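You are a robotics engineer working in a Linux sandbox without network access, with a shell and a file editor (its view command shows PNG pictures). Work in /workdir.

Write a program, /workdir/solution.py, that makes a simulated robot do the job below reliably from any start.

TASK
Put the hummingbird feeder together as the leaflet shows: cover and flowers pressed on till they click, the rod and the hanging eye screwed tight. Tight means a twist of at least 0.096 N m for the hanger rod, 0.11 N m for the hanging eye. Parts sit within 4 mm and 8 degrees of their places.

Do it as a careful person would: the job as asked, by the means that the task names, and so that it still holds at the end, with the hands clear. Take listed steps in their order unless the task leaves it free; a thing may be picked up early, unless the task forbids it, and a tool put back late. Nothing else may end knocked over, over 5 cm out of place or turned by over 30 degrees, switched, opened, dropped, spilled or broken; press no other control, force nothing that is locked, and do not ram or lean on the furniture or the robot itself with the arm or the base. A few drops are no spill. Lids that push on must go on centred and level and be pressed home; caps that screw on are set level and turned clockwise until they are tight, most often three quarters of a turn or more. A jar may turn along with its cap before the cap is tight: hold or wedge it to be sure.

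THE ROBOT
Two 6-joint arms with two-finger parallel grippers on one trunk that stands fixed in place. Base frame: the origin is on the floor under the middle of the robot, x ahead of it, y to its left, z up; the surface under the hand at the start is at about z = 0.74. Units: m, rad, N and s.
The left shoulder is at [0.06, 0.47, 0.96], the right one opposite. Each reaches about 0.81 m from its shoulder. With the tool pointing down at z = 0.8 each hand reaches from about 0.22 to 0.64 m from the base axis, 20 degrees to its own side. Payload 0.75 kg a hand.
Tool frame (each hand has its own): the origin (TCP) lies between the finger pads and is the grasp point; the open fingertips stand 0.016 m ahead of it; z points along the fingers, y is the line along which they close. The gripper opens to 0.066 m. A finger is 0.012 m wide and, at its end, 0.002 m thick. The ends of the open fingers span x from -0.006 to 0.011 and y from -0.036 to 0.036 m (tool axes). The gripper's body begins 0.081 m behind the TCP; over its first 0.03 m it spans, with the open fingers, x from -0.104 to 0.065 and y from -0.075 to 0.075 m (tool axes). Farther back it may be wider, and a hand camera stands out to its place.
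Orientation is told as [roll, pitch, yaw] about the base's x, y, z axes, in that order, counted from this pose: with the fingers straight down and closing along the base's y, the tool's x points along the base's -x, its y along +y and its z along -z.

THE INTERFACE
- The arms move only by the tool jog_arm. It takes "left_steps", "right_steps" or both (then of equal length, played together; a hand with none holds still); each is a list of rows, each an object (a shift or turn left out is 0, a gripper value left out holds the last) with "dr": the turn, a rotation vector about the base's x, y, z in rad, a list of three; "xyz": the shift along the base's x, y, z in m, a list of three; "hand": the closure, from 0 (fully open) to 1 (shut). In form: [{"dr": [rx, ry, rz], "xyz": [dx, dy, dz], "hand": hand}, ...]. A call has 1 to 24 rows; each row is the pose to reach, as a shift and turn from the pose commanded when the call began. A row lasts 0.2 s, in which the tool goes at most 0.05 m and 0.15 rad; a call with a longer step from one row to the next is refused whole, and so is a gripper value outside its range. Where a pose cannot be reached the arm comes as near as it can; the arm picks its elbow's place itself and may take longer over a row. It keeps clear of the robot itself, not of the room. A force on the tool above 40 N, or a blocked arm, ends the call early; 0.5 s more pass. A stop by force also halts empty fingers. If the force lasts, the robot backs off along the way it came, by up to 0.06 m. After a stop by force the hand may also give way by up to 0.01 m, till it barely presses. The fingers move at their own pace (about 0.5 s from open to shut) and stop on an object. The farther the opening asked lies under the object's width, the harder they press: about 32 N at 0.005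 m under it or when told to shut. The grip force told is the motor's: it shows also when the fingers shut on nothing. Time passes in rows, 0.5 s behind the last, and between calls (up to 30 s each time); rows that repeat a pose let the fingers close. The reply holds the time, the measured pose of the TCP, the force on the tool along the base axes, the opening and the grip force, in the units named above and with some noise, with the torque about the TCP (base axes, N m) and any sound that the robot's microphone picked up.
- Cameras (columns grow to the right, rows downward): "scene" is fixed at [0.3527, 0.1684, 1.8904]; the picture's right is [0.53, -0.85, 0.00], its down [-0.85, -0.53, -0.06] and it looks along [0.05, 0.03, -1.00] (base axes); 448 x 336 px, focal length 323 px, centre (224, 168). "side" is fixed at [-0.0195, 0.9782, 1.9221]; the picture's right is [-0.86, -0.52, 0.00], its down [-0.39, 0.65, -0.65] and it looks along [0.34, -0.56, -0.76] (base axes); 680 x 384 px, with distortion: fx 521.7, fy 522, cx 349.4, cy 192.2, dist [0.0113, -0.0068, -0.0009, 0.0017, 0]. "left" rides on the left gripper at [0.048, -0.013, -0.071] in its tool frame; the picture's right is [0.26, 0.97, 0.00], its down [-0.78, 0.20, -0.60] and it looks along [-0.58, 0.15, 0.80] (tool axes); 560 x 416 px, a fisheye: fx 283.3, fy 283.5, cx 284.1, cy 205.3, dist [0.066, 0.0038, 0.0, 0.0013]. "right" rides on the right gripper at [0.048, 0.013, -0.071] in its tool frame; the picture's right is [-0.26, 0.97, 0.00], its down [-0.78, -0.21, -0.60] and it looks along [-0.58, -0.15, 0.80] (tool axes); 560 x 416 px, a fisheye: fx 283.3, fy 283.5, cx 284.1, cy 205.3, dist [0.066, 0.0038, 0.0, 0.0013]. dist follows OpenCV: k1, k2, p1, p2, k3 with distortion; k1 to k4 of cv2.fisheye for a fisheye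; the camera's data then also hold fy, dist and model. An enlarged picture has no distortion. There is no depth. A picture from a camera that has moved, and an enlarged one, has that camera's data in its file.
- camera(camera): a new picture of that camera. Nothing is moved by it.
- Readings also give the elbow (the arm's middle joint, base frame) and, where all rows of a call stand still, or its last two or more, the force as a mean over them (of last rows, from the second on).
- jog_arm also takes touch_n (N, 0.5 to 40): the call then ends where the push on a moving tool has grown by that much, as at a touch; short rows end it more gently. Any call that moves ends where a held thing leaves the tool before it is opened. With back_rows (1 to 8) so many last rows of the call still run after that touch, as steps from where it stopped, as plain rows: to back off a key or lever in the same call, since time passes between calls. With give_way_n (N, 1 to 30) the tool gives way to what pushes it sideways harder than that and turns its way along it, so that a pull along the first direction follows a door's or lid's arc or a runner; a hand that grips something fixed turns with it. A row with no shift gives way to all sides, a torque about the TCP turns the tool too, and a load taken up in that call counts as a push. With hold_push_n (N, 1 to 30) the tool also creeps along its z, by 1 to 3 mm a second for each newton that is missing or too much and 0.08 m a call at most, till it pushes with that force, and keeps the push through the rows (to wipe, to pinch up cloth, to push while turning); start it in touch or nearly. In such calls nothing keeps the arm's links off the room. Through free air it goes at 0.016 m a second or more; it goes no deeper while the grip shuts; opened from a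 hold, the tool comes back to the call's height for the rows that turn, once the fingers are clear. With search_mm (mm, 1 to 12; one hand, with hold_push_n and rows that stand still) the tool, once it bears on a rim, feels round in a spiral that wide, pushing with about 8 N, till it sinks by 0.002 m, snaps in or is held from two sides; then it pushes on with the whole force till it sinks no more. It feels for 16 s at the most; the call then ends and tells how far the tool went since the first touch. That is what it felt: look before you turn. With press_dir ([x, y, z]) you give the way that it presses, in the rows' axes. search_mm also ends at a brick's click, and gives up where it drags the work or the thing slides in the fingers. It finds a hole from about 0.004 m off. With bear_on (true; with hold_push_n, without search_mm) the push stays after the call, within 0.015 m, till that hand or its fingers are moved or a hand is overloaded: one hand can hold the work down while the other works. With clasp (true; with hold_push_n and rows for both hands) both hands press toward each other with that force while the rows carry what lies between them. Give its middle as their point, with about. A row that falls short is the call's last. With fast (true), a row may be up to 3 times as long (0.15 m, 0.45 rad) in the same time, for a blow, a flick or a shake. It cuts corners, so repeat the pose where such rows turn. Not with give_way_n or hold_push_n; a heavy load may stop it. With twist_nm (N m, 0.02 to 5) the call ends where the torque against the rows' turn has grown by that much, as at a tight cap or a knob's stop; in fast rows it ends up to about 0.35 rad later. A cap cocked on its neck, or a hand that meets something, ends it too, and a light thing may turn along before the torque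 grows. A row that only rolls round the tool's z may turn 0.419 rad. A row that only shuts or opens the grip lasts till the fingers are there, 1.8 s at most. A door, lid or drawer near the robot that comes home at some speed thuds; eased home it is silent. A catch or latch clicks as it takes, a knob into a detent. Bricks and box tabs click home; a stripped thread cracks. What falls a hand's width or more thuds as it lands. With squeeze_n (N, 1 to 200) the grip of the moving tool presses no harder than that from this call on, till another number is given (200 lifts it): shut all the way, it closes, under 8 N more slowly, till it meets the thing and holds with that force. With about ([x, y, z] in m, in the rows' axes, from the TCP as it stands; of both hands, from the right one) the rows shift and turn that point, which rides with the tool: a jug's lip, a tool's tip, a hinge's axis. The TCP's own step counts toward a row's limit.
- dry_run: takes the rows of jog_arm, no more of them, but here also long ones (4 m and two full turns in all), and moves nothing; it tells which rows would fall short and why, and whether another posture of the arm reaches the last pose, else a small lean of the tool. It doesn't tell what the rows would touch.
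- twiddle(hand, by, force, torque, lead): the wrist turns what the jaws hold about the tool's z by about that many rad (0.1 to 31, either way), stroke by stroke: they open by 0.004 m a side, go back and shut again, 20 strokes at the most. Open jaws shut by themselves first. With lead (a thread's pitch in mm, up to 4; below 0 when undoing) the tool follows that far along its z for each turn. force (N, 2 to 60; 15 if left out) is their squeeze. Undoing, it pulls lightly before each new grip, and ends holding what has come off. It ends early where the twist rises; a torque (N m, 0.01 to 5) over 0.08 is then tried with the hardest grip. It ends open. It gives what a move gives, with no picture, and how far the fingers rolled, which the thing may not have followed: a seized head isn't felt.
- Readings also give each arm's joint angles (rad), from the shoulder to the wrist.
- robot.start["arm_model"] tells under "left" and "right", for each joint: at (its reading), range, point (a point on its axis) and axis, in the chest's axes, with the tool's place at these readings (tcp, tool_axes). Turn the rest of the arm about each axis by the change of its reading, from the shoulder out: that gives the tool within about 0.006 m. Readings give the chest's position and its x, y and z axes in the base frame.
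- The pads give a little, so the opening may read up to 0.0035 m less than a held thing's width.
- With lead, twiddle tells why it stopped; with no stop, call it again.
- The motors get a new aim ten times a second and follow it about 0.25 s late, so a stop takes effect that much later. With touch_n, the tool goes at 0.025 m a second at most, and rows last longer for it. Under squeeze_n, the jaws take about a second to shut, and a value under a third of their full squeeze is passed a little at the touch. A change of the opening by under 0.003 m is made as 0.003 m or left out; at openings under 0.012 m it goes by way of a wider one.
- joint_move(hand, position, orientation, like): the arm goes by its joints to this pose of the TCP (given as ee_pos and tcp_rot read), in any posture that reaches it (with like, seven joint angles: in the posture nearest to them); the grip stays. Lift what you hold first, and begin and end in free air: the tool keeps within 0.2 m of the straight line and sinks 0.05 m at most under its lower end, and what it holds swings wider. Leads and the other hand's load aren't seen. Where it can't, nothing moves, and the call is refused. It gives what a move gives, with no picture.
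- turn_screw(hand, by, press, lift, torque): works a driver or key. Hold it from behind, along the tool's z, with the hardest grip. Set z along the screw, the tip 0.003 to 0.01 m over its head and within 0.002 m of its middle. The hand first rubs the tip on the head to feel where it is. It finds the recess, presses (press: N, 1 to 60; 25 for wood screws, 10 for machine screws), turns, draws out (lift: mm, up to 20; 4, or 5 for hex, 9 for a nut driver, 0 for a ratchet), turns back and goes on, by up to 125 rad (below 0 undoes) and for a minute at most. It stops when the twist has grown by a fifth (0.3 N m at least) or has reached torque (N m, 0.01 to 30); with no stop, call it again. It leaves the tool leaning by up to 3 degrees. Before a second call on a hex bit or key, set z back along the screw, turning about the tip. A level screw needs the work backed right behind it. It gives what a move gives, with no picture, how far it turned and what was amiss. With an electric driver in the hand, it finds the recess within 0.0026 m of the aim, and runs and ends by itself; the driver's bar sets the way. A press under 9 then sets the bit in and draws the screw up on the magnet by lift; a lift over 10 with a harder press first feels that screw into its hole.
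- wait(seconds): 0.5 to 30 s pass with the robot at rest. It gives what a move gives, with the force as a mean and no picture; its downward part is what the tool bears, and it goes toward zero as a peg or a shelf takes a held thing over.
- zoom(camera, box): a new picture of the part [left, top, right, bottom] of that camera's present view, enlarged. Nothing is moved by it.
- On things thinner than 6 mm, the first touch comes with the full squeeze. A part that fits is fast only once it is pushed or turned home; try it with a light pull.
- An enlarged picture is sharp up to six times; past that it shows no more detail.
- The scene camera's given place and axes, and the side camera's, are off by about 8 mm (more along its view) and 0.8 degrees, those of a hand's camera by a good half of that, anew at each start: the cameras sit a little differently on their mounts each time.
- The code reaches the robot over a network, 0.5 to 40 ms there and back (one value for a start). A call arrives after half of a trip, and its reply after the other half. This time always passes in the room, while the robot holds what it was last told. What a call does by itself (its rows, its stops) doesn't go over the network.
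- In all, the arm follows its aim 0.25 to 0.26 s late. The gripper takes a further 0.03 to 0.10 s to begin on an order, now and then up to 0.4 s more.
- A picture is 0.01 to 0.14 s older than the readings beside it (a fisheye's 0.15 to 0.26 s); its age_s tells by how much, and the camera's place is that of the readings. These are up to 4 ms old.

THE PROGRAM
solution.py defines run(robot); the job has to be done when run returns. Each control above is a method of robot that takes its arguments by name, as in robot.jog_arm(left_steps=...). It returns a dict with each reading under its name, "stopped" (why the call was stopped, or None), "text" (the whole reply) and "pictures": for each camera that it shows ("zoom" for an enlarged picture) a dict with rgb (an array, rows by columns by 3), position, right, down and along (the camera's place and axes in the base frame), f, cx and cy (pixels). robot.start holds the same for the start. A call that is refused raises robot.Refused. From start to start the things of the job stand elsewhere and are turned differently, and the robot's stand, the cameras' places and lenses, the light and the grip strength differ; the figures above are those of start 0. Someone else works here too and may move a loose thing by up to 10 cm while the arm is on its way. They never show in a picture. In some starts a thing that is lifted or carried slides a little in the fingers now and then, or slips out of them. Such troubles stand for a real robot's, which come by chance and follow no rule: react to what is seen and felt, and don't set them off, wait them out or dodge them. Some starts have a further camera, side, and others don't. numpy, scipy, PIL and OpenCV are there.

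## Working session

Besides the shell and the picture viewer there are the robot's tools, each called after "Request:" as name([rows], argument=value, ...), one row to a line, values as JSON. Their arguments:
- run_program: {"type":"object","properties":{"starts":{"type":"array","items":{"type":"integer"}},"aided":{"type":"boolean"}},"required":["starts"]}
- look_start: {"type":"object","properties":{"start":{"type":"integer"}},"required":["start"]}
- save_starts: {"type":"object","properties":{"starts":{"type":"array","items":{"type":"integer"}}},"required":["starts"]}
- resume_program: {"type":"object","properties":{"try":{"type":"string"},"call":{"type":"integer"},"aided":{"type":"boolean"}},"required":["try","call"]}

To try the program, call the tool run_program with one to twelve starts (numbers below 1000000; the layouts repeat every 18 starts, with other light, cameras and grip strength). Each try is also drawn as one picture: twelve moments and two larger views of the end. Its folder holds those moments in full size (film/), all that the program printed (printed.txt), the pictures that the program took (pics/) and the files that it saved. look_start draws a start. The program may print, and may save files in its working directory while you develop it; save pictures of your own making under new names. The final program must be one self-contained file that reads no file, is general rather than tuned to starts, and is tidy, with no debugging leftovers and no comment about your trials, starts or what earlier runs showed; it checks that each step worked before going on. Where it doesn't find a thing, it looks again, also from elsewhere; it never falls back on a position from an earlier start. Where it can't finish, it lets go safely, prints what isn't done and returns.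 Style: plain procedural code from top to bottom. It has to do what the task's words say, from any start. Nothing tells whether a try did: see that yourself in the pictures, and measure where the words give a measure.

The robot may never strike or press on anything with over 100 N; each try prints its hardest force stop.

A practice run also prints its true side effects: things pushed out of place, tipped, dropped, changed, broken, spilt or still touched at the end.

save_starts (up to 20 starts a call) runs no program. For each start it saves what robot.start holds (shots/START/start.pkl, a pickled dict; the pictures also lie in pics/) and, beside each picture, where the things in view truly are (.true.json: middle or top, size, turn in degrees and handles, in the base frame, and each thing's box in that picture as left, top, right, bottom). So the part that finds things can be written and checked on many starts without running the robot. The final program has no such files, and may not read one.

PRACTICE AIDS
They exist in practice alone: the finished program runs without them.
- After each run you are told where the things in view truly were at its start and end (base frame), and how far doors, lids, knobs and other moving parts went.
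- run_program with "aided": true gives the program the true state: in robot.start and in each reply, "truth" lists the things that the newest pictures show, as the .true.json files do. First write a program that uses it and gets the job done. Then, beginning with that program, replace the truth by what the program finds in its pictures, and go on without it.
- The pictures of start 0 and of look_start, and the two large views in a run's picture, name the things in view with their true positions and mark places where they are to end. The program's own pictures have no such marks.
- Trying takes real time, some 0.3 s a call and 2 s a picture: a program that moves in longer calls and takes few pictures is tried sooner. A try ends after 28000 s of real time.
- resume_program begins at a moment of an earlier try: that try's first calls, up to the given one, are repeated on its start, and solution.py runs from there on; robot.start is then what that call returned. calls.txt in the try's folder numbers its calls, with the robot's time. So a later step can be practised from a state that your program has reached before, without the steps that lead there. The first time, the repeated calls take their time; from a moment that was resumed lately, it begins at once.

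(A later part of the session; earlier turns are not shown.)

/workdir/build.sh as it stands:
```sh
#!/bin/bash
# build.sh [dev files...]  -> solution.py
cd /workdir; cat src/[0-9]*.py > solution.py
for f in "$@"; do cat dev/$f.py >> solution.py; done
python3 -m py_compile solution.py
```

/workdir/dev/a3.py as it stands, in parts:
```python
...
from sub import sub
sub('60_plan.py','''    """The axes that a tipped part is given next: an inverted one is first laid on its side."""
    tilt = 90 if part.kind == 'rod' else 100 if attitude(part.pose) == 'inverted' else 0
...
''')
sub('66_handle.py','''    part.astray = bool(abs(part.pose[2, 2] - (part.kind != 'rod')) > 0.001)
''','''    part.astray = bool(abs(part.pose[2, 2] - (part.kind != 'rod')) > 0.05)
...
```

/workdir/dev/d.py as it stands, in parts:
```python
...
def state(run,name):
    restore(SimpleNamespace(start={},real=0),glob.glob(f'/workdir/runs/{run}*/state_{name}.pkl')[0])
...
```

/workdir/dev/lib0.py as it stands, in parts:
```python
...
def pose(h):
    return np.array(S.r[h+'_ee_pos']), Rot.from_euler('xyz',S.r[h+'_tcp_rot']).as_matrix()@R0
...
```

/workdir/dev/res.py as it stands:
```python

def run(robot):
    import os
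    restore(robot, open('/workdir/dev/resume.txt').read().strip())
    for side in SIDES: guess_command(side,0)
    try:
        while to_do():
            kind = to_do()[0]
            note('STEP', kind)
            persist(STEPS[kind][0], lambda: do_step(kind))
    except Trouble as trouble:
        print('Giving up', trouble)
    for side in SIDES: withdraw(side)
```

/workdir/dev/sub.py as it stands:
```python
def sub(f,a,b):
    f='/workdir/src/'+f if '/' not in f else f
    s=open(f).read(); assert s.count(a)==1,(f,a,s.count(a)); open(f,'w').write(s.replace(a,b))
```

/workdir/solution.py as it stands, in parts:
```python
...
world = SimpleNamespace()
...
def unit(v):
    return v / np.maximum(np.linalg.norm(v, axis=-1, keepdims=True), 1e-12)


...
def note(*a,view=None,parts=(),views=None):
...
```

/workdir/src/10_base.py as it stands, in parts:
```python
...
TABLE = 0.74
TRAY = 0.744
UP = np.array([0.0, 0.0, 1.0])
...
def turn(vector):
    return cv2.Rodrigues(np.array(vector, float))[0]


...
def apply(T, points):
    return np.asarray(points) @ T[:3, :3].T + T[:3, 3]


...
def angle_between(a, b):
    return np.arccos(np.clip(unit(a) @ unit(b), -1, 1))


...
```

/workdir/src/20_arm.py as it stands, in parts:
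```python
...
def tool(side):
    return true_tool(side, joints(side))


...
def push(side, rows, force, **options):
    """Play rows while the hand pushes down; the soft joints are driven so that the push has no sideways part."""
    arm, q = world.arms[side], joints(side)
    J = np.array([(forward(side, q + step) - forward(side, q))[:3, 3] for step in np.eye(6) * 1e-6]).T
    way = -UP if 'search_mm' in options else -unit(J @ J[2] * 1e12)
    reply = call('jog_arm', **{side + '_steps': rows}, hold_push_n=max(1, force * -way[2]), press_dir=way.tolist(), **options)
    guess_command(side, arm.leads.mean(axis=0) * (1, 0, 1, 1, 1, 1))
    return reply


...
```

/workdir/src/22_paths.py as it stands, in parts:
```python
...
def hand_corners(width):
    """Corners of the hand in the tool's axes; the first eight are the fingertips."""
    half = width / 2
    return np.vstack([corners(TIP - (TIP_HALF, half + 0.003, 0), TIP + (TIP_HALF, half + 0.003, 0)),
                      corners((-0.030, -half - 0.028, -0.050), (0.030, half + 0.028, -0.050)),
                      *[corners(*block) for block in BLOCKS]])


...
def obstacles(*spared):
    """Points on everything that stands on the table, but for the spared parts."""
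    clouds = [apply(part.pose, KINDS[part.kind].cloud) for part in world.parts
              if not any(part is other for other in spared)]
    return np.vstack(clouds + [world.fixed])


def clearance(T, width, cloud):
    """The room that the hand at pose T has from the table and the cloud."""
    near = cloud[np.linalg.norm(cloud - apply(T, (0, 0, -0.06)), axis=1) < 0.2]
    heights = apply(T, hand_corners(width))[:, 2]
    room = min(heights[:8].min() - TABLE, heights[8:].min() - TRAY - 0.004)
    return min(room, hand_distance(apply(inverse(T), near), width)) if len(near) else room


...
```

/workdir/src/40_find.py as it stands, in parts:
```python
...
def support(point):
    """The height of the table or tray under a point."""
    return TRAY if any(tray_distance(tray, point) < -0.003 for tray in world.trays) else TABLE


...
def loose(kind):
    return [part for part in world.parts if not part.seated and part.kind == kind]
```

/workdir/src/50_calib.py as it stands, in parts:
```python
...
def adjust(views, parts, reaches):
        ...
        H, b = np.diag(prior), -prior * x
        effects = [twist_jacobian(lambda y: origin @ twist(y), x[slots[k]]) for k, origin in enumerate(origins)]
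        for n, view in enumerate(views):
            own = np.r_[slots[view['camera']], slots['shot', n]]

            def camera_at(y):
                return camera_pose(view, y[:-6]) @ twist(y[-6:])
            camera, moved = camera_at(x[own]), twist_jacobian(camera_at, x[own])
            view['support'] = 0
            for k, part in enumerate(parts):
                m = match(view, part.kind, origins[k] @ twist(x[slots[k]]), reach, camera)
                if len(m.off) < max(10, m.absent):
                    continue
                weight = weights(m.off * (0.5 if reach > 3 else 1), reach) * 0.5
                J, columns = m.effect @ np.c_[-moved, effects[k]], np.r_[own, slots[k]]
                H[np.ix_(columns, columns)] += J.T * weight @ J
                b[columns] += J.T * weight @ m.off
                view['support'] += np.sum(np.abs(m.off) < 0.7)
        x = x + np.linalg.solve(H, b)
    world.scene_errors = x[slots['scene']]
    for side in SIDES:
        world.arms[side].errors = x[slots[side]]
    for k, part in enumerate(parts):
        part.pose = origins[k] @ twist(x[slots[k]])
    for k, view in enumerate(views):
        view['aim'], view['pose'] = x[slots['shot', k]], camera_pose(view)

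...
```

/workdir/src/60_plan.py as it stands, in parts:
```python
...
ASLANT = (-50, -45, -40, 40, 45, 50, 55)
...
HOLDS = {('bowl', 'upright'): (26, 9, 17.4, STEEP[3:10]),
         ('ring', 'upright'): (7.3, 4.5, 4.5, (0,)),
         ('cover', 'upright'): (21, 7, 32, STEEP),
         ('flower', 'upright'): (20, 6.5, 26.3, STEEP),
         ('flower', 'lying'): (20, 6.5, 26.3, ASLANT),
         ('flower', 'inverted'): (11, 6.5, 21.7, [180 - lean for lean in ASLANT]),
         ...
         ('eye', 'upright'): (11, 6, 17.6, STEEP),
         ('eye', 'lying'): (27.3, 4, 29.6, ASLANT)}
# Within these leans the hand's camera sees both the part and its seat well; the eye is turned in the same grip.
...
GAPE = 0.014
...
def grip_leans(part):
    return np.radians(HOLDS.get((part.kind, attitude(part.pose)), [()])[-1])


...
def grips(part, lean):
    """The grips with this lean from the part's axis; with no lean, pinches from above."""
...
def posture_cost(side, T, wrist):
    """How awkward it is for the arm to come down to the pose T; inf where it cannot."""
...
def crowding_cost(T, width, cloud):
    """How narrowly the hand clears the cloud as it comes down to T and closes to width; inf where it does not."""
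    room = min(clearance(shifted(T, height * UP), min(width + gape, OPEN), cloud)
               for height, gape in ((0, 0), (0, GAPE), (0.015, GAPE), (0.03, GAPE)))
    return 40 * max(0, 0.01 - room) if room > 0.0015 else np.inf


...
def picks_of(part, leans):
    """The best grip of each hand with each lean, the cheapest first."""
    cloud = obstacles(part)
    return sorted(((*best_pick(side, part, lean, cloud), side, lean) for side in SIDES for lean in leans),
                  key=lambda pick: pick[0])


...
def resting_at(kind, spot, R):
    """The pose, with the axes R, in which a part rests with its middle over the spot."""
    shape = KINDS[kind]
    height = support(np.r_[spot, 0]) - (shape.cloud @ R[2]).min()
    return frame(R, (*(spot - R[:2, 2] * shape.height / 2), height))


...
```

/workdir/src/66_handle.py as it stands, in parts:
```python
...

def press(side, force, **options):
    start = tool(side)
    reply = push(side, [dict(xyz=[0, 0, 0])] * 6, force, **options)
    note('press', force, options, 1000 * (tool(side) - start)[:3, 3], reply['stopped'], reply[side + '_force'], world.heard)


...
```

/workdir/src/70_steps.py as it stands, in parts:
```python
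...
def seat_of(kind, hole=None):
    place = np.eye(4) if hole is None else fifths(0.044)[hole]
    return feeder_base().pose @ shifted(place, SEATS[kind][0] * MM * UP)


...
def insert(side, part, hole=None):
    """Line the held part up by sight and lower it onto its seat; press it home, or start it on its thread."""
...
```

```bash
cd /workdir/dev && cat > p22.py <<'EOF'
from d import *
state('051_start39','10' if glob.glob('/workdir/runs/051_start39/state_10.pkl') else '09')
kind='eye'
part=loose(kind)[0]; seats={None:seat_of(kind)}
print('logged tilt',np.degrees(np.arccos(part.pose[2,2])))
for way in (0,180):
    R=turn(UP*np.radians(way))@turn([0,np.radians(103),0])
    part.pose=resting_at(kind,np.array((.46,.46)),R); part.astray=True
    cloud=obstacles(part)
    for lean in grip_leans(part):
        gs=grips(part,lean)
        print(way,round(np.degrees(lean)),'post',min(posture_cost('left',part.pose@g.pose,0) for g in gs),'crowd',min(crowding_cost(part.pose@g.pose,g.width,cloud) for g in gs), 'clear',round(1000*max(clearance(part.pose@g.pose,g.width+GAPE,cloud) for g in gs),1),[round(np.degrees(angle_between((part.pose@g.pose)[:3,2],-UP))) for g in gs[::4]])
    print([(round(p[0],2),p[2],round(np.degrees(p[3]))) for p in picks_of(part,grip_leans(part))])
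EOF
python3 p22.py; grep -n "best_pose eye" -A8 ../runs/051_start39/log.txt | cut -c1-200 | head -40
```

```text
logged tilt 0.004431340362877252
0 -50 post inf crowd inf clear -2.3 [56, 54, 53, 54, 56, 150, 153, 153, 150]
0 -45 post inf crowd inf clear -10.9 [61, 59, 58, 59, 61, 146, 148, 148, 146]
0 -40 post inf crowd inf clear -19.3 [65, 64, 63, 64, 65, 141, 143, 143, 141]
0 40 post inf crowd inf clear -46.3 [140, 142, 143, 142, 140, 64, 63, 63, 64]
0 45 post inf crowd inf clear -34.3 [144, 147, 148, 147, 144, 60, 58, 58, 60]
0 50 post inf crowd inf clear -22.0 [148, 152, 153, 152, 148, 55, 53, 53, 55]
0 55 post 0.6253990996621939 crowd inf clear -9.6 [152, 156, 158, 156, 152, 50, 48, 48, 50]
[(inf, 'left', -50), (inf, 'left', -45), (inf, 'left', -40), (inf, 'left', 40), (inf, 'left', 45), (inf, 'left', 50), (inf, 'left', 55), (inf, 'right', -50), (inf, 'right', -45), (inf, 'right', -40), (inf, 'right', 40), (inf, 'right', 45), (inf, 'right', 50), (inf, 'right', 55)]
180 -50 post inf crowd inf clear -2.3 [56, 54, 53, 54, 56, 150, 153, 153, 150]
180 -45 post inf crowd inf clear -10.9 [61, 59, 58, 59, 61, 146, 148, 148, 146]
180 -40 post inf crowd inf clear -19.3 [65, 64, 63, 64, 65, 141, 143, 143, 141]
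180 40 post inf crowd inf clear -46.3 [140, 142, 143, 142, 140, 64, 63, 63, 64]
180 45 post inf crowd inf clear -34.3 [144, 147, 148, 147, 144, 60, 58, 58, 60]
180 50 post inf crowd inf clear -22.0 [148, 152, 153, 152, 148, 55, 53, 53, 55]
180 55 post inf crowd inf clear -9.6 [152, 156, 158, 156, 152, 50, 48, 48, 50]
[(inf, 'left', -50), (inf, 'left', -45), (inf, 'left', -40), (inf, 'left', 40), (inf, 'left', 45), (inf, 'left', 50), (inf, 'left', 55), (inf, 'right', -50), (inf, 'right', -45), (inf, 'right', -40), (inf, 'right', 40), (inf, 'right', 45), (inf, 'right', 50), (inf, 'right', 55)]
449:[927] best_pose eye [np.float64(-0.28), np.float64(-0.34), np.float64(-0.38)] [393.6  141.57 913.22] 2
450-[927]   seen v0927_77
451-[927]   seen v0927_78
452-[927]   seen v0927_79
453:[948] best_pose eye [np.float64(0.72), np.float64(0.72), np.float64(0.72), np.float64(0.72), np.float64(0.72), np.float64(0.71)] [381.35  -9.38 750.79] 102
454-[948]   seen v0948_80
455-[948]   seen v0948_81
456-[948]   seen v0948_82
457-[948] PLAN eye inf  (np.float64(0.43), 'left', array([0.45, 0.55]))
458-[948] TAKE eye left None [381.35  -9.38 750.79] lying
459-[957] locate eye 0.77 0.77 [-0.52  0.36  0.45] [-0.93  1.93  0.74] v0957_83
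460-[960] lower 14.1 [ 0.52 -0.01  0.2 ] [0.4, -0.7, 2.6]
461-[961] lower 6.3 [-0.93  0.53 -1.84] [-2.9, 5.6, 4.2]
--
475:[1007] best_pose eye [np.float64(-0.3), np.float64(-0.31), np.float64(-0.32)] [401.19 141.29 915.06] 7
476-[1007]   seen v1007_87
477-[1007]   seen v1007_88
478-[1007]   seen v1007_89
479:[1025] best_pose eye [np.float64(0.78), np.float64(0.77), np.float64(0.76), np.float64(0.76), np.float64(0.76), np.float64(0.76)] [488.25 477.16 749.28] 102
480-[1025]   seen v1025_90
481-[1025]   seen v1025_91
482-[1025]   seen v1025_92
483-[1025] PLAN eye inf  (np.float64(0.41), 'left', array([0.46, 0.55]))
484-[1025] TAKE eye left None [488.25 477.16 749.28] lying
485-[1029] locate eye 0.76 0.76 [-0.42  0.55  0.51] [ 0.58  1.95 -0.99] v1029_93
486-[1032] lower 15.3 [-0.59  0.15  0.28] [-0.8, -0.3, 4.0]
487-[1033] lower 7.6 [0.19 0.36 0.62] [0.6, -0.5, 2.9]
--
507:[1093] best_pose eye [np.float64(-0.32), np.float64(-0.35), np.float64(-0.38)] [402.06 142.62 917.26] 7
508-[1093]   seen v1093_98
509-[1093]   seen v1093_99
510-[1093]   seen v1093_100
511:[1111] best_pose eye [np.float64(0.75), np.float64(0.74), np.float64(0.73), np.float64(0.73), np.float64(0.73), np.float64(0.73)] [481.85 471.99 749.52] 100
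512-[1111]   seen v1111_101
513-[1111]   seen v1111_102
514-[1111]   seen v1111_103
515-[1111] PLAN eye inf  (np.float64(0.37), 'left', array([0.45, 0.55]))
516-[1111] TAKE eye left None [481.85 471.99 749.52] lying
517-[1115] locate eye 0.77 0.77 [-0.35  0.79  0.53] [-0.86  1.23 -1.76] v1115_104
518-[1118] lower 16.8 [-0.12 -0.43  0.09] [-0.2, 0.5, 3.6]
```

```bash
cd /workdir/dev && cat > p22.py <<'EOF'
from d import *
state('051_start39','10' if glob.glob('/workdir/runs/051_start39/state_10.pkl') else '09')
kind='eye'
part=loose(kind)[0]; seats={None:seat_of(kind)}
R=turn([0,np.radians(103),0]); spot=np.array((.46,.46))
part.pose=resting_at(kind,spot,R); part.astray=True
cloud=np.zeros((1,3)); print(1000*apply(part.pose,(0,0,.0273)), support(np.r_[spot,0]))
for height,past,width in ((27.3,4,29.6),(27.3,3,29.6),(11,6,17.6)):
  HOLDS['eye','lying']=(height,past,width,ASLANT)
  for lean in (-75,-70,-65,-60,-55,-50,50,55,60,65,70,75):
    g=min([g for g in grips(part,np.radians(lean)) if g.cost==0],key=lambda g:angle_between((part.pose@g.pose)[:3,2],-UP))
    def cl(T): 
        h=apply(T,hand_corners(g.width+GAPE))[:,2]; return round(1000*(h[:8].min()-TABLE),1), round(1000*(h[8:].min()-TRAY-.004),1), round(np.degrees(angle_between(T[:3,2],-UP)))
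    print(height,past,lean,'pick',*cl(part.pose@g.pose),'| place',*[cl(resting_at(kind,spot,turn([0,np.radians(r),0]))@g.pose)[1:] for r in (0,13,20)])
EOF
python3 p22.py | sed 's/np.float64//g'
```

```text
[466.1385 460.     750.0325] 0.744
27.3 4 -75 pick 5.4 37.4 28 | place ((-60.8), 75) ((-29.6), 62) ((-12.1), 55)
27.3 4 -70 pick 5.5 29.5 33 | place ((-49.8), 70) ((-17.3), 57) ((0.6), 50)
27.3 4 -65 pick 5.6 21.4 38 | place ((-38.2), 65) ((-4.5), 52) ((13.7), 45)
27.3 4 -60 pick 5.6 13.1 43 | place ((-26.0), 60) ((8.5), 47) ((26.8), 40)
27.3 4 -55 pick 5.7 4.6 48 | place ((-13.4), 55) ((21.6), 42) ((40.0), 35)
27.3 4 -50 pick 5.8 -3.9 53 | place ((-0.5), 50) ((34.8), 37) ((53.1), 30)
27.3 4 50 pick 5.8 -23.6 53 | place ((16.9), 50) ((41.8), 37) ((54.2), 30)
27.3 4 55 pick 5.7 -11.2 48 | place ((7.8), 55) ((32.6), 42) ((45.3), 35)
27.3 4 60 pick 5.6 1.2 43 | place ((-1.1), 60) ((23.5), 47) ((36.2), 40)
27.3 4 65 pick 5.6 13.6 38 | place ((-9.8), 65) ((14.4), 52) ((27.1), 45)
27.3 4 70 pick 5.5 25.9 33 | place ((-18.2), 70) ((5.4), 57) ((18.0), 50)
27.3 4 75 pick 5.4 38.0 28 | place ((-26.2), 75) ((-3.3), 62) ((9.1), 55)
27.3 3 -75 pick 6.5 38.5 28 | place ((-61.4), 75) ((-29.9), 62) ((-12.3), 55)
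27.3 3 -70 pick 6.6 30.6 33 | place ((-50.3), 70) ((-17.5), 57) ((0.6), 50)
27.3 3 -65 pick 6.6 22.4 38 | place ((-38.5), 65) ((-4.7), 52) ((13.7), 45)
27.3 3 -60 pick 6.7 14.1 43 | place ((-26.2), 60) ((8.4), 47) ((26.9), 40)
27.3 3 -55 pick 6.7 5.6 48 | place ((-13.6), 55) ((21.7), 42) ((40.2), 35)
27.3 3 -50 pick 6.8 -2.9 53 | place ((-0.5), 50) ((35.0), 37) ((53.4), 30)
27.3 3 50 pick 6.8 -22.6 53 | place ((16.8), 50) ((41.9), 37) ((54.5), 30)
27.3 3 55 pick 6.7 -10.2 48 | place ((7.7), 55) ((32.7), 42) ((45.5), 35)
27.3 3 60 pick 6.7 2.3 43 | place ((-1.4), 60) ((23.5), 47) ((36.3), 40)
27.3 3 65 pick 6.6 14.7 38 | place ((-10.2), 65) ((14.3), 52) ((27.1), 45)
27.3 3 70 pick 6.6 27.0 33 | place ((-18.7), 70) ((5.2), 57) ((17.9), 50)
27.3 3 75 pick 6.5 39.1 28 | place ((-26.8), 75) ((-3.6), 62) ((8.9), 55)
11 6 -75 pick 6.8 38.9 28 | place ((-76.0), 75) ((-44.8), 62) ((-27.1), 55)
11 6 -70 pick 7.0 31.0 33 | place ((-65.2), 70) ((-32.7), 57) ((-14.5), 50)
11 6 -65 pick 7.1 22.9 38 | place ((-53.7), 65) ((-20.2), 52) ((-1.6), 45)
11 6 -60 pick 7.2 14.7 43 | place ((-41.7), 60) ((-7.4), 47) ((11.4), 40)
11 6 -55 pick 7.3 6.2 48 | place ((-29.3), 55) ((5.6), 42) ((24.4), 35)
11 6 -50 pick 7.4 -2.2 53 | place ((-16.6), 50) ((18.7), 37) ((37.3), 30)
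11 6 50 pick 7.4 -21.9 53 | place ((0.8), 50) ((25.6), 37) ((38.4), 30)
11 6 55 pick 7.3 -9.6 48 | place ((-8.1), 55) ((16.6), 42) ((29.6), 35)
11 6 60 pick 7.2 2.8 43 | place ((-16.9), 60) ((7.7), 47) ((20.7), 40)
11 6 65 pick 7.1 15.2 38 | place ((-25.4), 65) ((-1.2), 52) ((11.8), 45)
11 6 70 pick 7.0 27.4 33 | place ((-33.6), 70) ((-10.0), 57) ((2.9), 50)
11 6 75 pick 6.8 39.5 28 | place ((-41.4), 75) ((-18.5), 62) ((-5.9), 55)
```

```bash
cd /workdir && python3 - <<'EOF'
import sys; sys.path.insert(0,'/workdir/dev')
from sub import sub
sub('60_plan.py',"(27.3, 4, 29.6, ASLANT)}","(27.3, 4, 29.6, (-60, -55, -50, 50, 55, 60, 65, 70))}")
EOF
./build.sh tail full; cd dev; (OMP_NUM_THREADS=1 timeout 500 python3 p21.py 0 > /tmp/o0 2>&1 &) ; OMP_NUM_THREADS=1 timeout 500 python3 p21.py 1 > /tmp/o1 2>&1; sleep 8; cat /tmp/o0 /tmp/o1 | sed 's/np.float64//g'; grep -n CHECKPOINT ../runs/051_start39/log.txt | tail -2;  grep -n -E "INJECT|TROUBLE" ../runs/051_start39/log.txt
```

```text
[0.3977 0.1465 0.781 ]
eye 0 (0.46, 0.46) inf ((1.7), 'left', 65, array([ 0.3657, -0.0019]), 13) 3
eye 180 (0.46, 0.46) inf ((4.2), 'left', 70, array([0.4824, 0.4741]), 13) 2
eye 110 (0.55, -0.05) inf ((2.2), 'left', -60, array([ 0.3658, -0.0021]), 13) 2
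eye 290 (0.55, -0.05) inf ((3.1), 'right', 65, array([0.3361, 0.0026]), 13) 2
eye 40 (0.45, -0.25) inf ((0.2), 'right', None, array([ 0.3436, -0.0202]), 103) 1
eye 220 (0.45, -0.25) inf ((1.2), 'right', None, array([0.3826, 0.0161]), 103) 1
eye 150 (0.6, 0.3) inf ((3.8), 'left', 70, array([ 0.3355, -0.0015]), 13) 2
eye 330 (0.6, 0.3) inf ((0.2), 'left', None, array([0.4497, 0.5579]), 103) 1
[0.3977 0.1465 0.781 ]
eye 90 (0.46, 0.46) inf ((1.9), 'left', 65, array([ 0.3359, -0.0024]), 13) 4
eye 270 (0.46, 0.46) inf ((2.0), 'left', 65, array([ 0.3359, -0.0024]), 13) 6
eye 20 (0.55, -0.05) inf ((0.8), 'right', None, array([ 0.3197, -0.0028]), 103) 1
eye 200 (0.55, -0.05) inf ((2.2), 'right', 65, array([ 0.3436, -0.003 ]), 13) 2
eye 130 (0.45, -0.25) inf ((0.2), 'right', None, array([ 0.3584, -0.009 ]), 103) 1
eye 310 (0.45, -0.25) inf ((2.0), 'right', 65, array([0.3358, 0.0021]), 13) 2
eye 60 (0.6, 0.3) inf ((0.3), 'left', None, array([0.4679, 0.5397]), 103) 1
eye 240 (0.6, 0.3) inf ((2.2), 'left', 65, array([ 0.3657, -0.0019]), 13) 5
362:[720] CHECKPOINT 09
412:[825] CHECKPOINT 10
179:[379] INJECT flower [407.08 -20.88 784.51]
180:[382] TROUBLE press the flowers in injected slip
276:[555] INJECT rod [542.35 383.75 867.62]
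277:[558] TROUBLE screw the rod in injected slip
378:[756] INJECT moat [349.38  -8.04 764.44]
379:[759] TROUBLE put the moat on injected slip
435:[879] INJECT eye [340.8    0.74 772.39]
436:[882] TROUBLE screw the eye on injected slip
444:[902] TROUBLE screw the eye on the eye is not as it was
464:[970] TROUBLE screw the eye on the left hand cannot bring the eye to its place
470:[984] TROUBLE screw the eye on the eye is not as it was
490:[1040] TROUBLE screw the eye on the left hand cannot bring the eye to its place
502:[1070] TROUBLE screw the eye on the eye is not as it was
522:[1126] TROUBLE screw the eye on the left hand cannot bring the eye to its place
527:[1142] TROUBLE screw the eye on the eye is not as it was
535:[1158] TROUBLE screw the eye on the eye is not as it was
```

```bash
cd /workdir && sed -i 's/    for side in SIDES: guess_command(side,0)/    for side in SIDES: guess_command(side,0); world.arms[side].parked=False/' dev/res.py && echo /workdir/runs/051_start39/state_10.pkl > dev/resume.txt && ./build.sh tail full res && sed -n 876,890p runs/051_start39/calls.txt | cut -c1-150
```

```text
876 1356.3 s jog_arm
877 1357.3 s wait
878 1357.3 s zoom
879 1359.0 s jog_arm
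880 1359.9 s jog_arm
881 1360.9 s wait
882 1361.8 s jog_arm
883 1362.7 s jog_arm
884 1364.9 s jog_arm
885 1366.8 s jog_arm
886 1367.6 s joint_move
887 1373.0 s jog_arm
888 1375.5 s jog_arm
889 1375.5 s zoom
890 1375.5 s zoom
```

Request:
resume_program(try="051_start39", call=884, aided=true)

```text
start 39: the program ran to its end; ended at 1744 s after 219 calls; force stops 0; side effects: none; picture: runs/052_start39/film.png
truly, at the start (base frame, m): nectar bowl middle [0.455, 0.247, 0.757], turned -6.0 degrees; perch ring middle [0.432, 0.519, 0.751], turned -85.0 degrees; ant moat middle [0.588, -0.133, 0.756], turned 172.0 degrees; feeder cover middle [0.548, 0.003, 0.757], turned -43.0 degrees; feeding flower middle [0.347, 0.002, 0.754], turned -82.0 degrees; feeding flower middle [0.355, -0.059, 0.754], turned -82.0 degrees; feeding flower middle [0.363, -0.121, 0.754], turned -82.0 degrees; feeding flower middle [0.404, 0.039, 0.754], turned -38.0 degrees; feeding flower middle [0.407, -0.02, 0.754], turned 30.0 degrees; hanger rod middle [0.598, 0.554, 0.753], turned -175.0 degrees; hanging eye middle [0.429, -0.175, 0.765], turned -82.0 degrees; cream parts tray middle [0.477, -0.076, 0.747], turned -82.0 degrees
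truly, at the end (base frame, m): nectar bowl middle [0.393, 0.152, 0.757], turned -34.0 degrees; perch ring middle [0.392, 0.152, 0.759], turned 146.0 degrees; ant moat middle [0.393, 0.152, 0.88], turned 169.0 degrees; feeder cover middle [0.393, 0.152, 0.781], turned 147.0 degrees; feeding flower middle [0.435, 0.141, 0.781], turned -79.0 degrees; feeding flower middle [0.417, 0.189, 0.781], turned -117.0 degrees; feeding flower middle [0.365, 0.186, 0.781], turned -80.0 degrees; feeding flower middle [0.395, 0.108, 0.781], turned -46.0 degrees; feeding flower middle [0.352, 0.136, 0.781], turned -58.0 degrees; hanger rod middle [0.393, 0.152, 0.832], turned 131.0 degrees; hanging eye middle [0.393, 0.152, 0.913], turned 98.0 degrees; cream parts tray middle [0.471, 0.534, 0.747], turned -85.0 degrees
Trying to screw the eye on: the eye is not as it was
```

```bash
cd /workdir && grep -v -E "^\[[0-9]+\] (roll|lower|  seen|detect)" runs/052_start39/log.txt | sed 's/np.float64//g' | cut -c1-210 | head -60
```

```text
[825] STEP eye
[826] CHECKPOINT 10
[826] clock 1249 1 1366
[840] feeder shift [-0.76 -0.55  0.  ]
[840] TABLE [('eye', [369, -2])]
[840] PLAN eye 0.56 left None
[840] TAKE eye left 0.0 [369.32  -2.18 765.  ] upright
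[846] locate eye -0.26 -0.26 [-0.27 -1.85  0.  ] [  0.02  -0.   -17.02] v0846_1
[846] TROUBLE screw the eye on the eye is not as it was
[860] feeder shift [-0.73 -0.55  0.  ]
[860] TABLE []
[871] best_pose eye [(-0.24), (-0.3), (-0.35)] [401.55 143.42 916.89] 2
[892] best_pose eye [(0.71), (0.71), (0.7), (0.7), (0.7), (0.69)] [381.35  -9.25 750.33] 102
[892] PLAN eye inf  ((2.17), 'right', array([0.34, 0.  ]))
[892] TAKE eye right 65 [381.35  -9.25 750.33] lying
[897] locate eye 0.7 0.7 [ 0.23 -0.62  0.99] [-1.06  1.38  0.59] v0897_8
[903] grip [-0.64  0.68 -0.75] 0.0287 0.0296
[909] locate eye 0.57 0.57 [-0.37 -0.04 -0.01] [-0.22 -0.02 -0.36] v0909_9
[916] locate eye 0.71 0.71 [-0.74  0.93  0.  ] [ 0.01  0.05 -5.66] v0916_10
[916] PLAN eye 0.63 left None
[916] TAKE eye left 0.0 [335.17   3.47 765.  ] upright
[925] locate eye 0.66 0.66 [ 0.01 -0.67  0.  ] [ 0.13  0.01 -0.76] v0925_11
[931] grip [-0.4  -1.03 -0.54] 0.0169 0.0176
[933] locate eye 0.5 0.5 [0.6  0.1  0.62] [ 0.76 -0.43 -0.05] v0933_12
[940] locate eye 0.41 0.41 [ 0.33 -0.69 -1.03] [ 0.28  0.36 -0.17] v0940_13
[942] locate cover 0.51 0.51 [-0.54 -0.19  0.21] [0.27 0.29 0.  ] v0942_14
[942] miss [ 0.19  1.73 17.27] 0.4581326456328282
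[946] STROKE False 3.337518313149618
[947] press 1 {} [-0.13  0.08  0.16] None [-3.4, 2.5, 2.6] []
[949] locate cover 0.58 0.58 [ 2.3  -2.3   0.41] [-0.28  0.23 -0.  ] v0949_15
[952] pull [-0.46  0.53  7.61] 0.59 [-1.48  1.96  8.42] v0952_16
[953] z [ 0.29 -1.25  5.29] True
[963] locate cover 0.59 0.59 [ 0.14 -0.36 -0.04] [ 0.39 -0.48  0.  ] v0963_17
[965] regrip [ 1.13  0.15 -2.32] 0.0167 [397.34 145.97]
[966] STROKE False 2.8607838587058887
[967] press 1 {} [-1.04  0.66 -0.11] None [-1.8, 1.7, 2.6] []
[974] locate cover 0.57 0.57 [-0.55  0.91  0.26] [ 0.28 -0.38 -0.  ] v0974_18
[976] regrip [ 0.47 -0.06 -0.82] 0.0167 [396.79 146.88]
[977] STROKE False 2.3834162265561107
[978] press 1 {} [-0.43  0.39  0.05] None [-2.8, 3.1, 2.9] []
[985] locate cover 0.53 0.53 [0.28 0.01 0.13] [ 0.4 -0.3  0. ] v0985_19
[987] regrip [ 0.19 -0.19 -0.94] 0.0167 [397.07 146.89]
[989] STROKE False 1.8375373655289176
[990] press 1 {} [-0.94  0.76 -0.02] None [-4.3, 2.6, 1.2] []
[997] locate cover 0.56 0.56 [-0.86  0.6   0.21] [ 0.27 -0.28 -0.  ] v0997_20
[999] regrip [ 0.24  0.01 -0.7 ] 0.0167 [396.22 147.49]
[1000] STROKE False 1.3610284184665669
[1001] press 1 {} [-1.15  1.65 -0.02] None [-5.9, 6.6, 0.7] []
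[1008] locate cover 0.56 0.56 [-1.4   1.18  0.14] [ 0.44 -0.27  0.  ] v1008_21
[1010] regrip [-0.17  0.49 -0.02] 0.0167 [394.81 148.67]
[1011] STROKE False 0.8841735052171668
[1012] press 1 {} [-0.92  0.27 -0.14] None [-4.6, 5.3, 1.3] []
[1019] locate cover 0.53 0.53 [-0.82  0.62  0.45] [ 0.58 -0.24 -0.  ] v1019_22
[1021] regrip [-0.34 -0.02 -0.05] 0.0167 [393.99 149.29]
[1023] STROKE False 0.33793075108954046
[1024] press 1 {} [-0.71  0.4   0.12] None [-2.3, 3.6, 1.6] []
[1031] locate cover 0.56 0.56 [-0.58  0.36  0.18] [ 0.32 -0.28  0.  ] v1031_23
[1033] regrip [ 0.13  0.09 -0.69] 0.0167 [393.41 149.65]
[1037] STROKE True 0.010746808323498964
[1038] press 1 {} [-1.75  1.46 -0.03] None [-6.3, 6.5, -0.1] []
```

```bash
cd /workdir && cat > final.py <<'EOF'
"""src/*.py -> solution.py without the development notes; lists unused names and long lines."""
import ast, glob, re, collections
s=''.join(open(f).read() for f in sorted(glob.glob('/workdir/src/[0-9]*.py')))
s=re.sub(r'^ *(for view in views: )?note\(.*\n','',s,flags=re.M)
s=re.sub(r'^.*# dev\n','',s,flags=re.M)
s=re.sub(r',places=places,found=found.*\)\n',')\n',s)
s=re.sub(r'\n{4,}','\n\n\n',s).rstrip()+'\n'
open('/workdir/solution.py','w').write(s)
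tree=ast.parse(s)
loads=collections.Counter(n.id for n in ast.walk(tree) if isinstance(n,ast.Name) and isinstance(n.ctx,ast.Load))
for node in tree.body:
    names=[node.name] if isinstance(node,(ast.FunctionDef,ast.ClassDef)) else [n.id for n in ast.walk(node) if isinstance(n,ast.Name) and isinstance(n.ctx,ast.Store)] if isinstance(node,ast.Assign) else [a.asname or a.name for a in node.names] if isinstance(node,(ast.Import,ast.ImportFrom)) else []
    for name in names:
        if not loads[name] and name!='run': print('unused global',name)
for f in [n for n in ast.walk(tree) if isinstance(n,ast.FunctionDef)]:
    used={n.id for n in ast.walk(f) if isinstance(n,ast.Name) and isinstance(n.ctx,ast.Load)}
    stored={n.id for n in ast.walk(f) if isinstance(n,ast.Name) and isinstance(n.ctx,ast.Store)}|{a.arg for a in f.args.args}
    for name in stored-used-{'_'}: print('unused local',f.name,name)
import builtins
defined={n.id for n in ast.walk(tree) if isinstance(n,ast.Name) and isinstance(n.ctx,ast.Store)}|{n.name for n in ast.walk(tree) if isinstance(n,(ast.FunctionDef,ast.ClassDef,ast.ExceptHandler))}|{n.arg for n in ast.walk(tree) if isinstance(n,ast.arg)}|{n.asname or n.name for n in ast.walk(tree) if isinstance(n,ast.alias)}|set(dir(builtins))
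print('undefined',set(loads)-defined)
attrs=collections.Counter((n.attr,type(n.ctx).__name__) for n in ast.walk(tree) if isinstance(n,ast.Attribute))
print('attributes never read',[a for a,c in attrs if c=='Store' and not attrs[a,'Load']])
for k,l in enumerate(s.splitlines()):
    if len(l)>120: print(k+1,len(l),l)
print(len(s.splitlines()),'lines')
EOF
python3 - <<'EOF'
import sys; sys.path.insert(0,'/workdir/dev')
from sub import sub
sub('50_calib.py',"view['support'] = 0\n","view['support'] = 0  # dev\n")
sub('50_calib.py',"np.sum(np.abs(m.off) < 0.7)\n","np.sum(np.abs(m.off) < 0.7)  # dev\n")
sub('66_handle.py','''    start = tool(side)
    reply = push(side, [dict(xyz=[0, 0, 0])] * 6, force, **options)
    note('press', force, options, 1000 * (tool(side) - start)[:3, 3], reply['stopped'], reply[side + '_force'], world.heard)
''','''    start = tool(side)  # dev
    push(side, [dict(xyz=[0, 0, 0])] * 6, force)
    note('press', force, 1000 * (tool(side) - start)[:3, 3], world.reading['stopped'], world.reading[side + '_force'], world.heard)
''')
sub('66_handle.py','def press(side, force, **options):','def press(side, force):')
sub('20_arm.py',"way = -UP if 'search_mm' in options else -unit(J @ J[2] * 1e12)","way = -unit(J @ J[2] * 1e12)")
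EOF
python3 final.py; grep -n "squeeze\|press(side\|press('" solution.py
```

```text
undefined set()
attributes never read []
256 126     reply = call('jog_arm', **{side + '_steps': rows}, hold_push_n=max(1, force * -way[2]), press_dir=way.tolist(), **options)
490 141         eye=make_kind('gold', 15, 42, [lathe([(0, 0), (8.8, 0), (8.8, 0.3)], None, 0.8), lathe([(8.8, 15.7), (8.8, 16), (0, 16)], None, 0.8),
556 122     faces = np.array([[0, -1, -0.09, half + 0.001], [0, 1, 0.75, -half - 0.015], [1, 0, 0.2, -0.012], [-1, 0, 0.3, -0.01],
785 121         scores.append(cv2.filter2D(white, -1, inner / inner.sum() - outer / outer.sum(), borderType=cv2.BORDER_CONSTANT))
865 127     return max(views, key=lambda view: np.minimum(project(view, point), view['rgb'].shape[1::-1] - project(view, point)).min())
970 130             score = score + np.sqrt(KINDS[part.kind].radius / 0.014) * sample(share, pixels(view, points @ matrices)).mean(axis=1)
989 122         prior = np.concatenate([spreads[key] * (1e-3 if isinstance(key, tuple) and views[key[1]]['camera'] == 'scene' else
990 125                                                 max(1, reach - 3) if isinstance(key, tuple) else 1) for key in values]) ** -2
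1112 122     return SimpleNamespace(pose=frame(R, point + R @ (0 if centred else -TIP[0] - aside, 0, ahead - TIP[2])), width=width,
1130 122         pinches = [pinch_at(part, yaw, lean) for yaw in np.radians(np.arange(0, 360, 10)) for lean in (-0.3, 0, 0.3, 0.6)]
1185 126     return cheapest(side, [(pose, pose @ grip.pose, grip.width - 0.002, view_cost(kind, pose @ grip.pose)) for pose in poses],
1271 124     spots = free_spots([other for other in world.parts if other is not part], radius + 0.008, radius + 0.035, radius + 0.03)
1285 121     spots = handy_spots(part, SIDES, 12) + handy_spots(part, ['left'], 3) + handy_spots(part, ['right'], 2 * part.astray)
1315 126     """Fit a part that may lie so far off; take it to lie lower or turned about the pivot only if that fits plainly better."""
1408 125             if within_limits(q + 0.03) and within_limits(q - 0.06) and abs(q[3]) < 1.3 and clearance(T, OPEN, cloud) > 0.025:
1409 127                 choices.append((T, unit(point - apply(T, world.arms[side].mount[:3, 3])), 0.03 * abs(q[5]) + 0.05 * abs(q[3])))
1443 124 # the tilts at which a stray part may rest, in how many directions at most; the turn that leaves it alike, in how many steps
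1454 121             axes += [turn(heading(way) * tilt) @ turn(UP * (way + np.radians(period * k / steps))) for k in range(steps)]
1597 135     if gap(tool(side)[:3, 3], goal[:3, 3]) < 0.025 and turn_between(tool(side), goal) < 0.25 and tool(side)[2, 3] > goal[2, 3] - 0.006:
1848 124         part.pose = frame(turn(UP * np.arctan2(closing[1], closing[0])), apply(seat_of(part.kind), max(part.to_go, 0) * UP))
1885 124     """Return a feeder that has been moved out of the arms' easy reach to its site; once the ring is on, draw it by that."""
1964 123         reachable = (place for place in places if np.isfinite(best_drop(side, part.kind, part.grip, place, cloud, 0.0)[0]))
2019 lines
296:def set_opening(side, width, squeeze=200):
298:    call('jog_arm', **{side + '_steps': [dict(hand=closure)]}, squeeze_n=squeeze)
1534:def press(side, force):
1706:        press(side, force)
1707:    press(side, 1)
1809:    press(side, 1)
```

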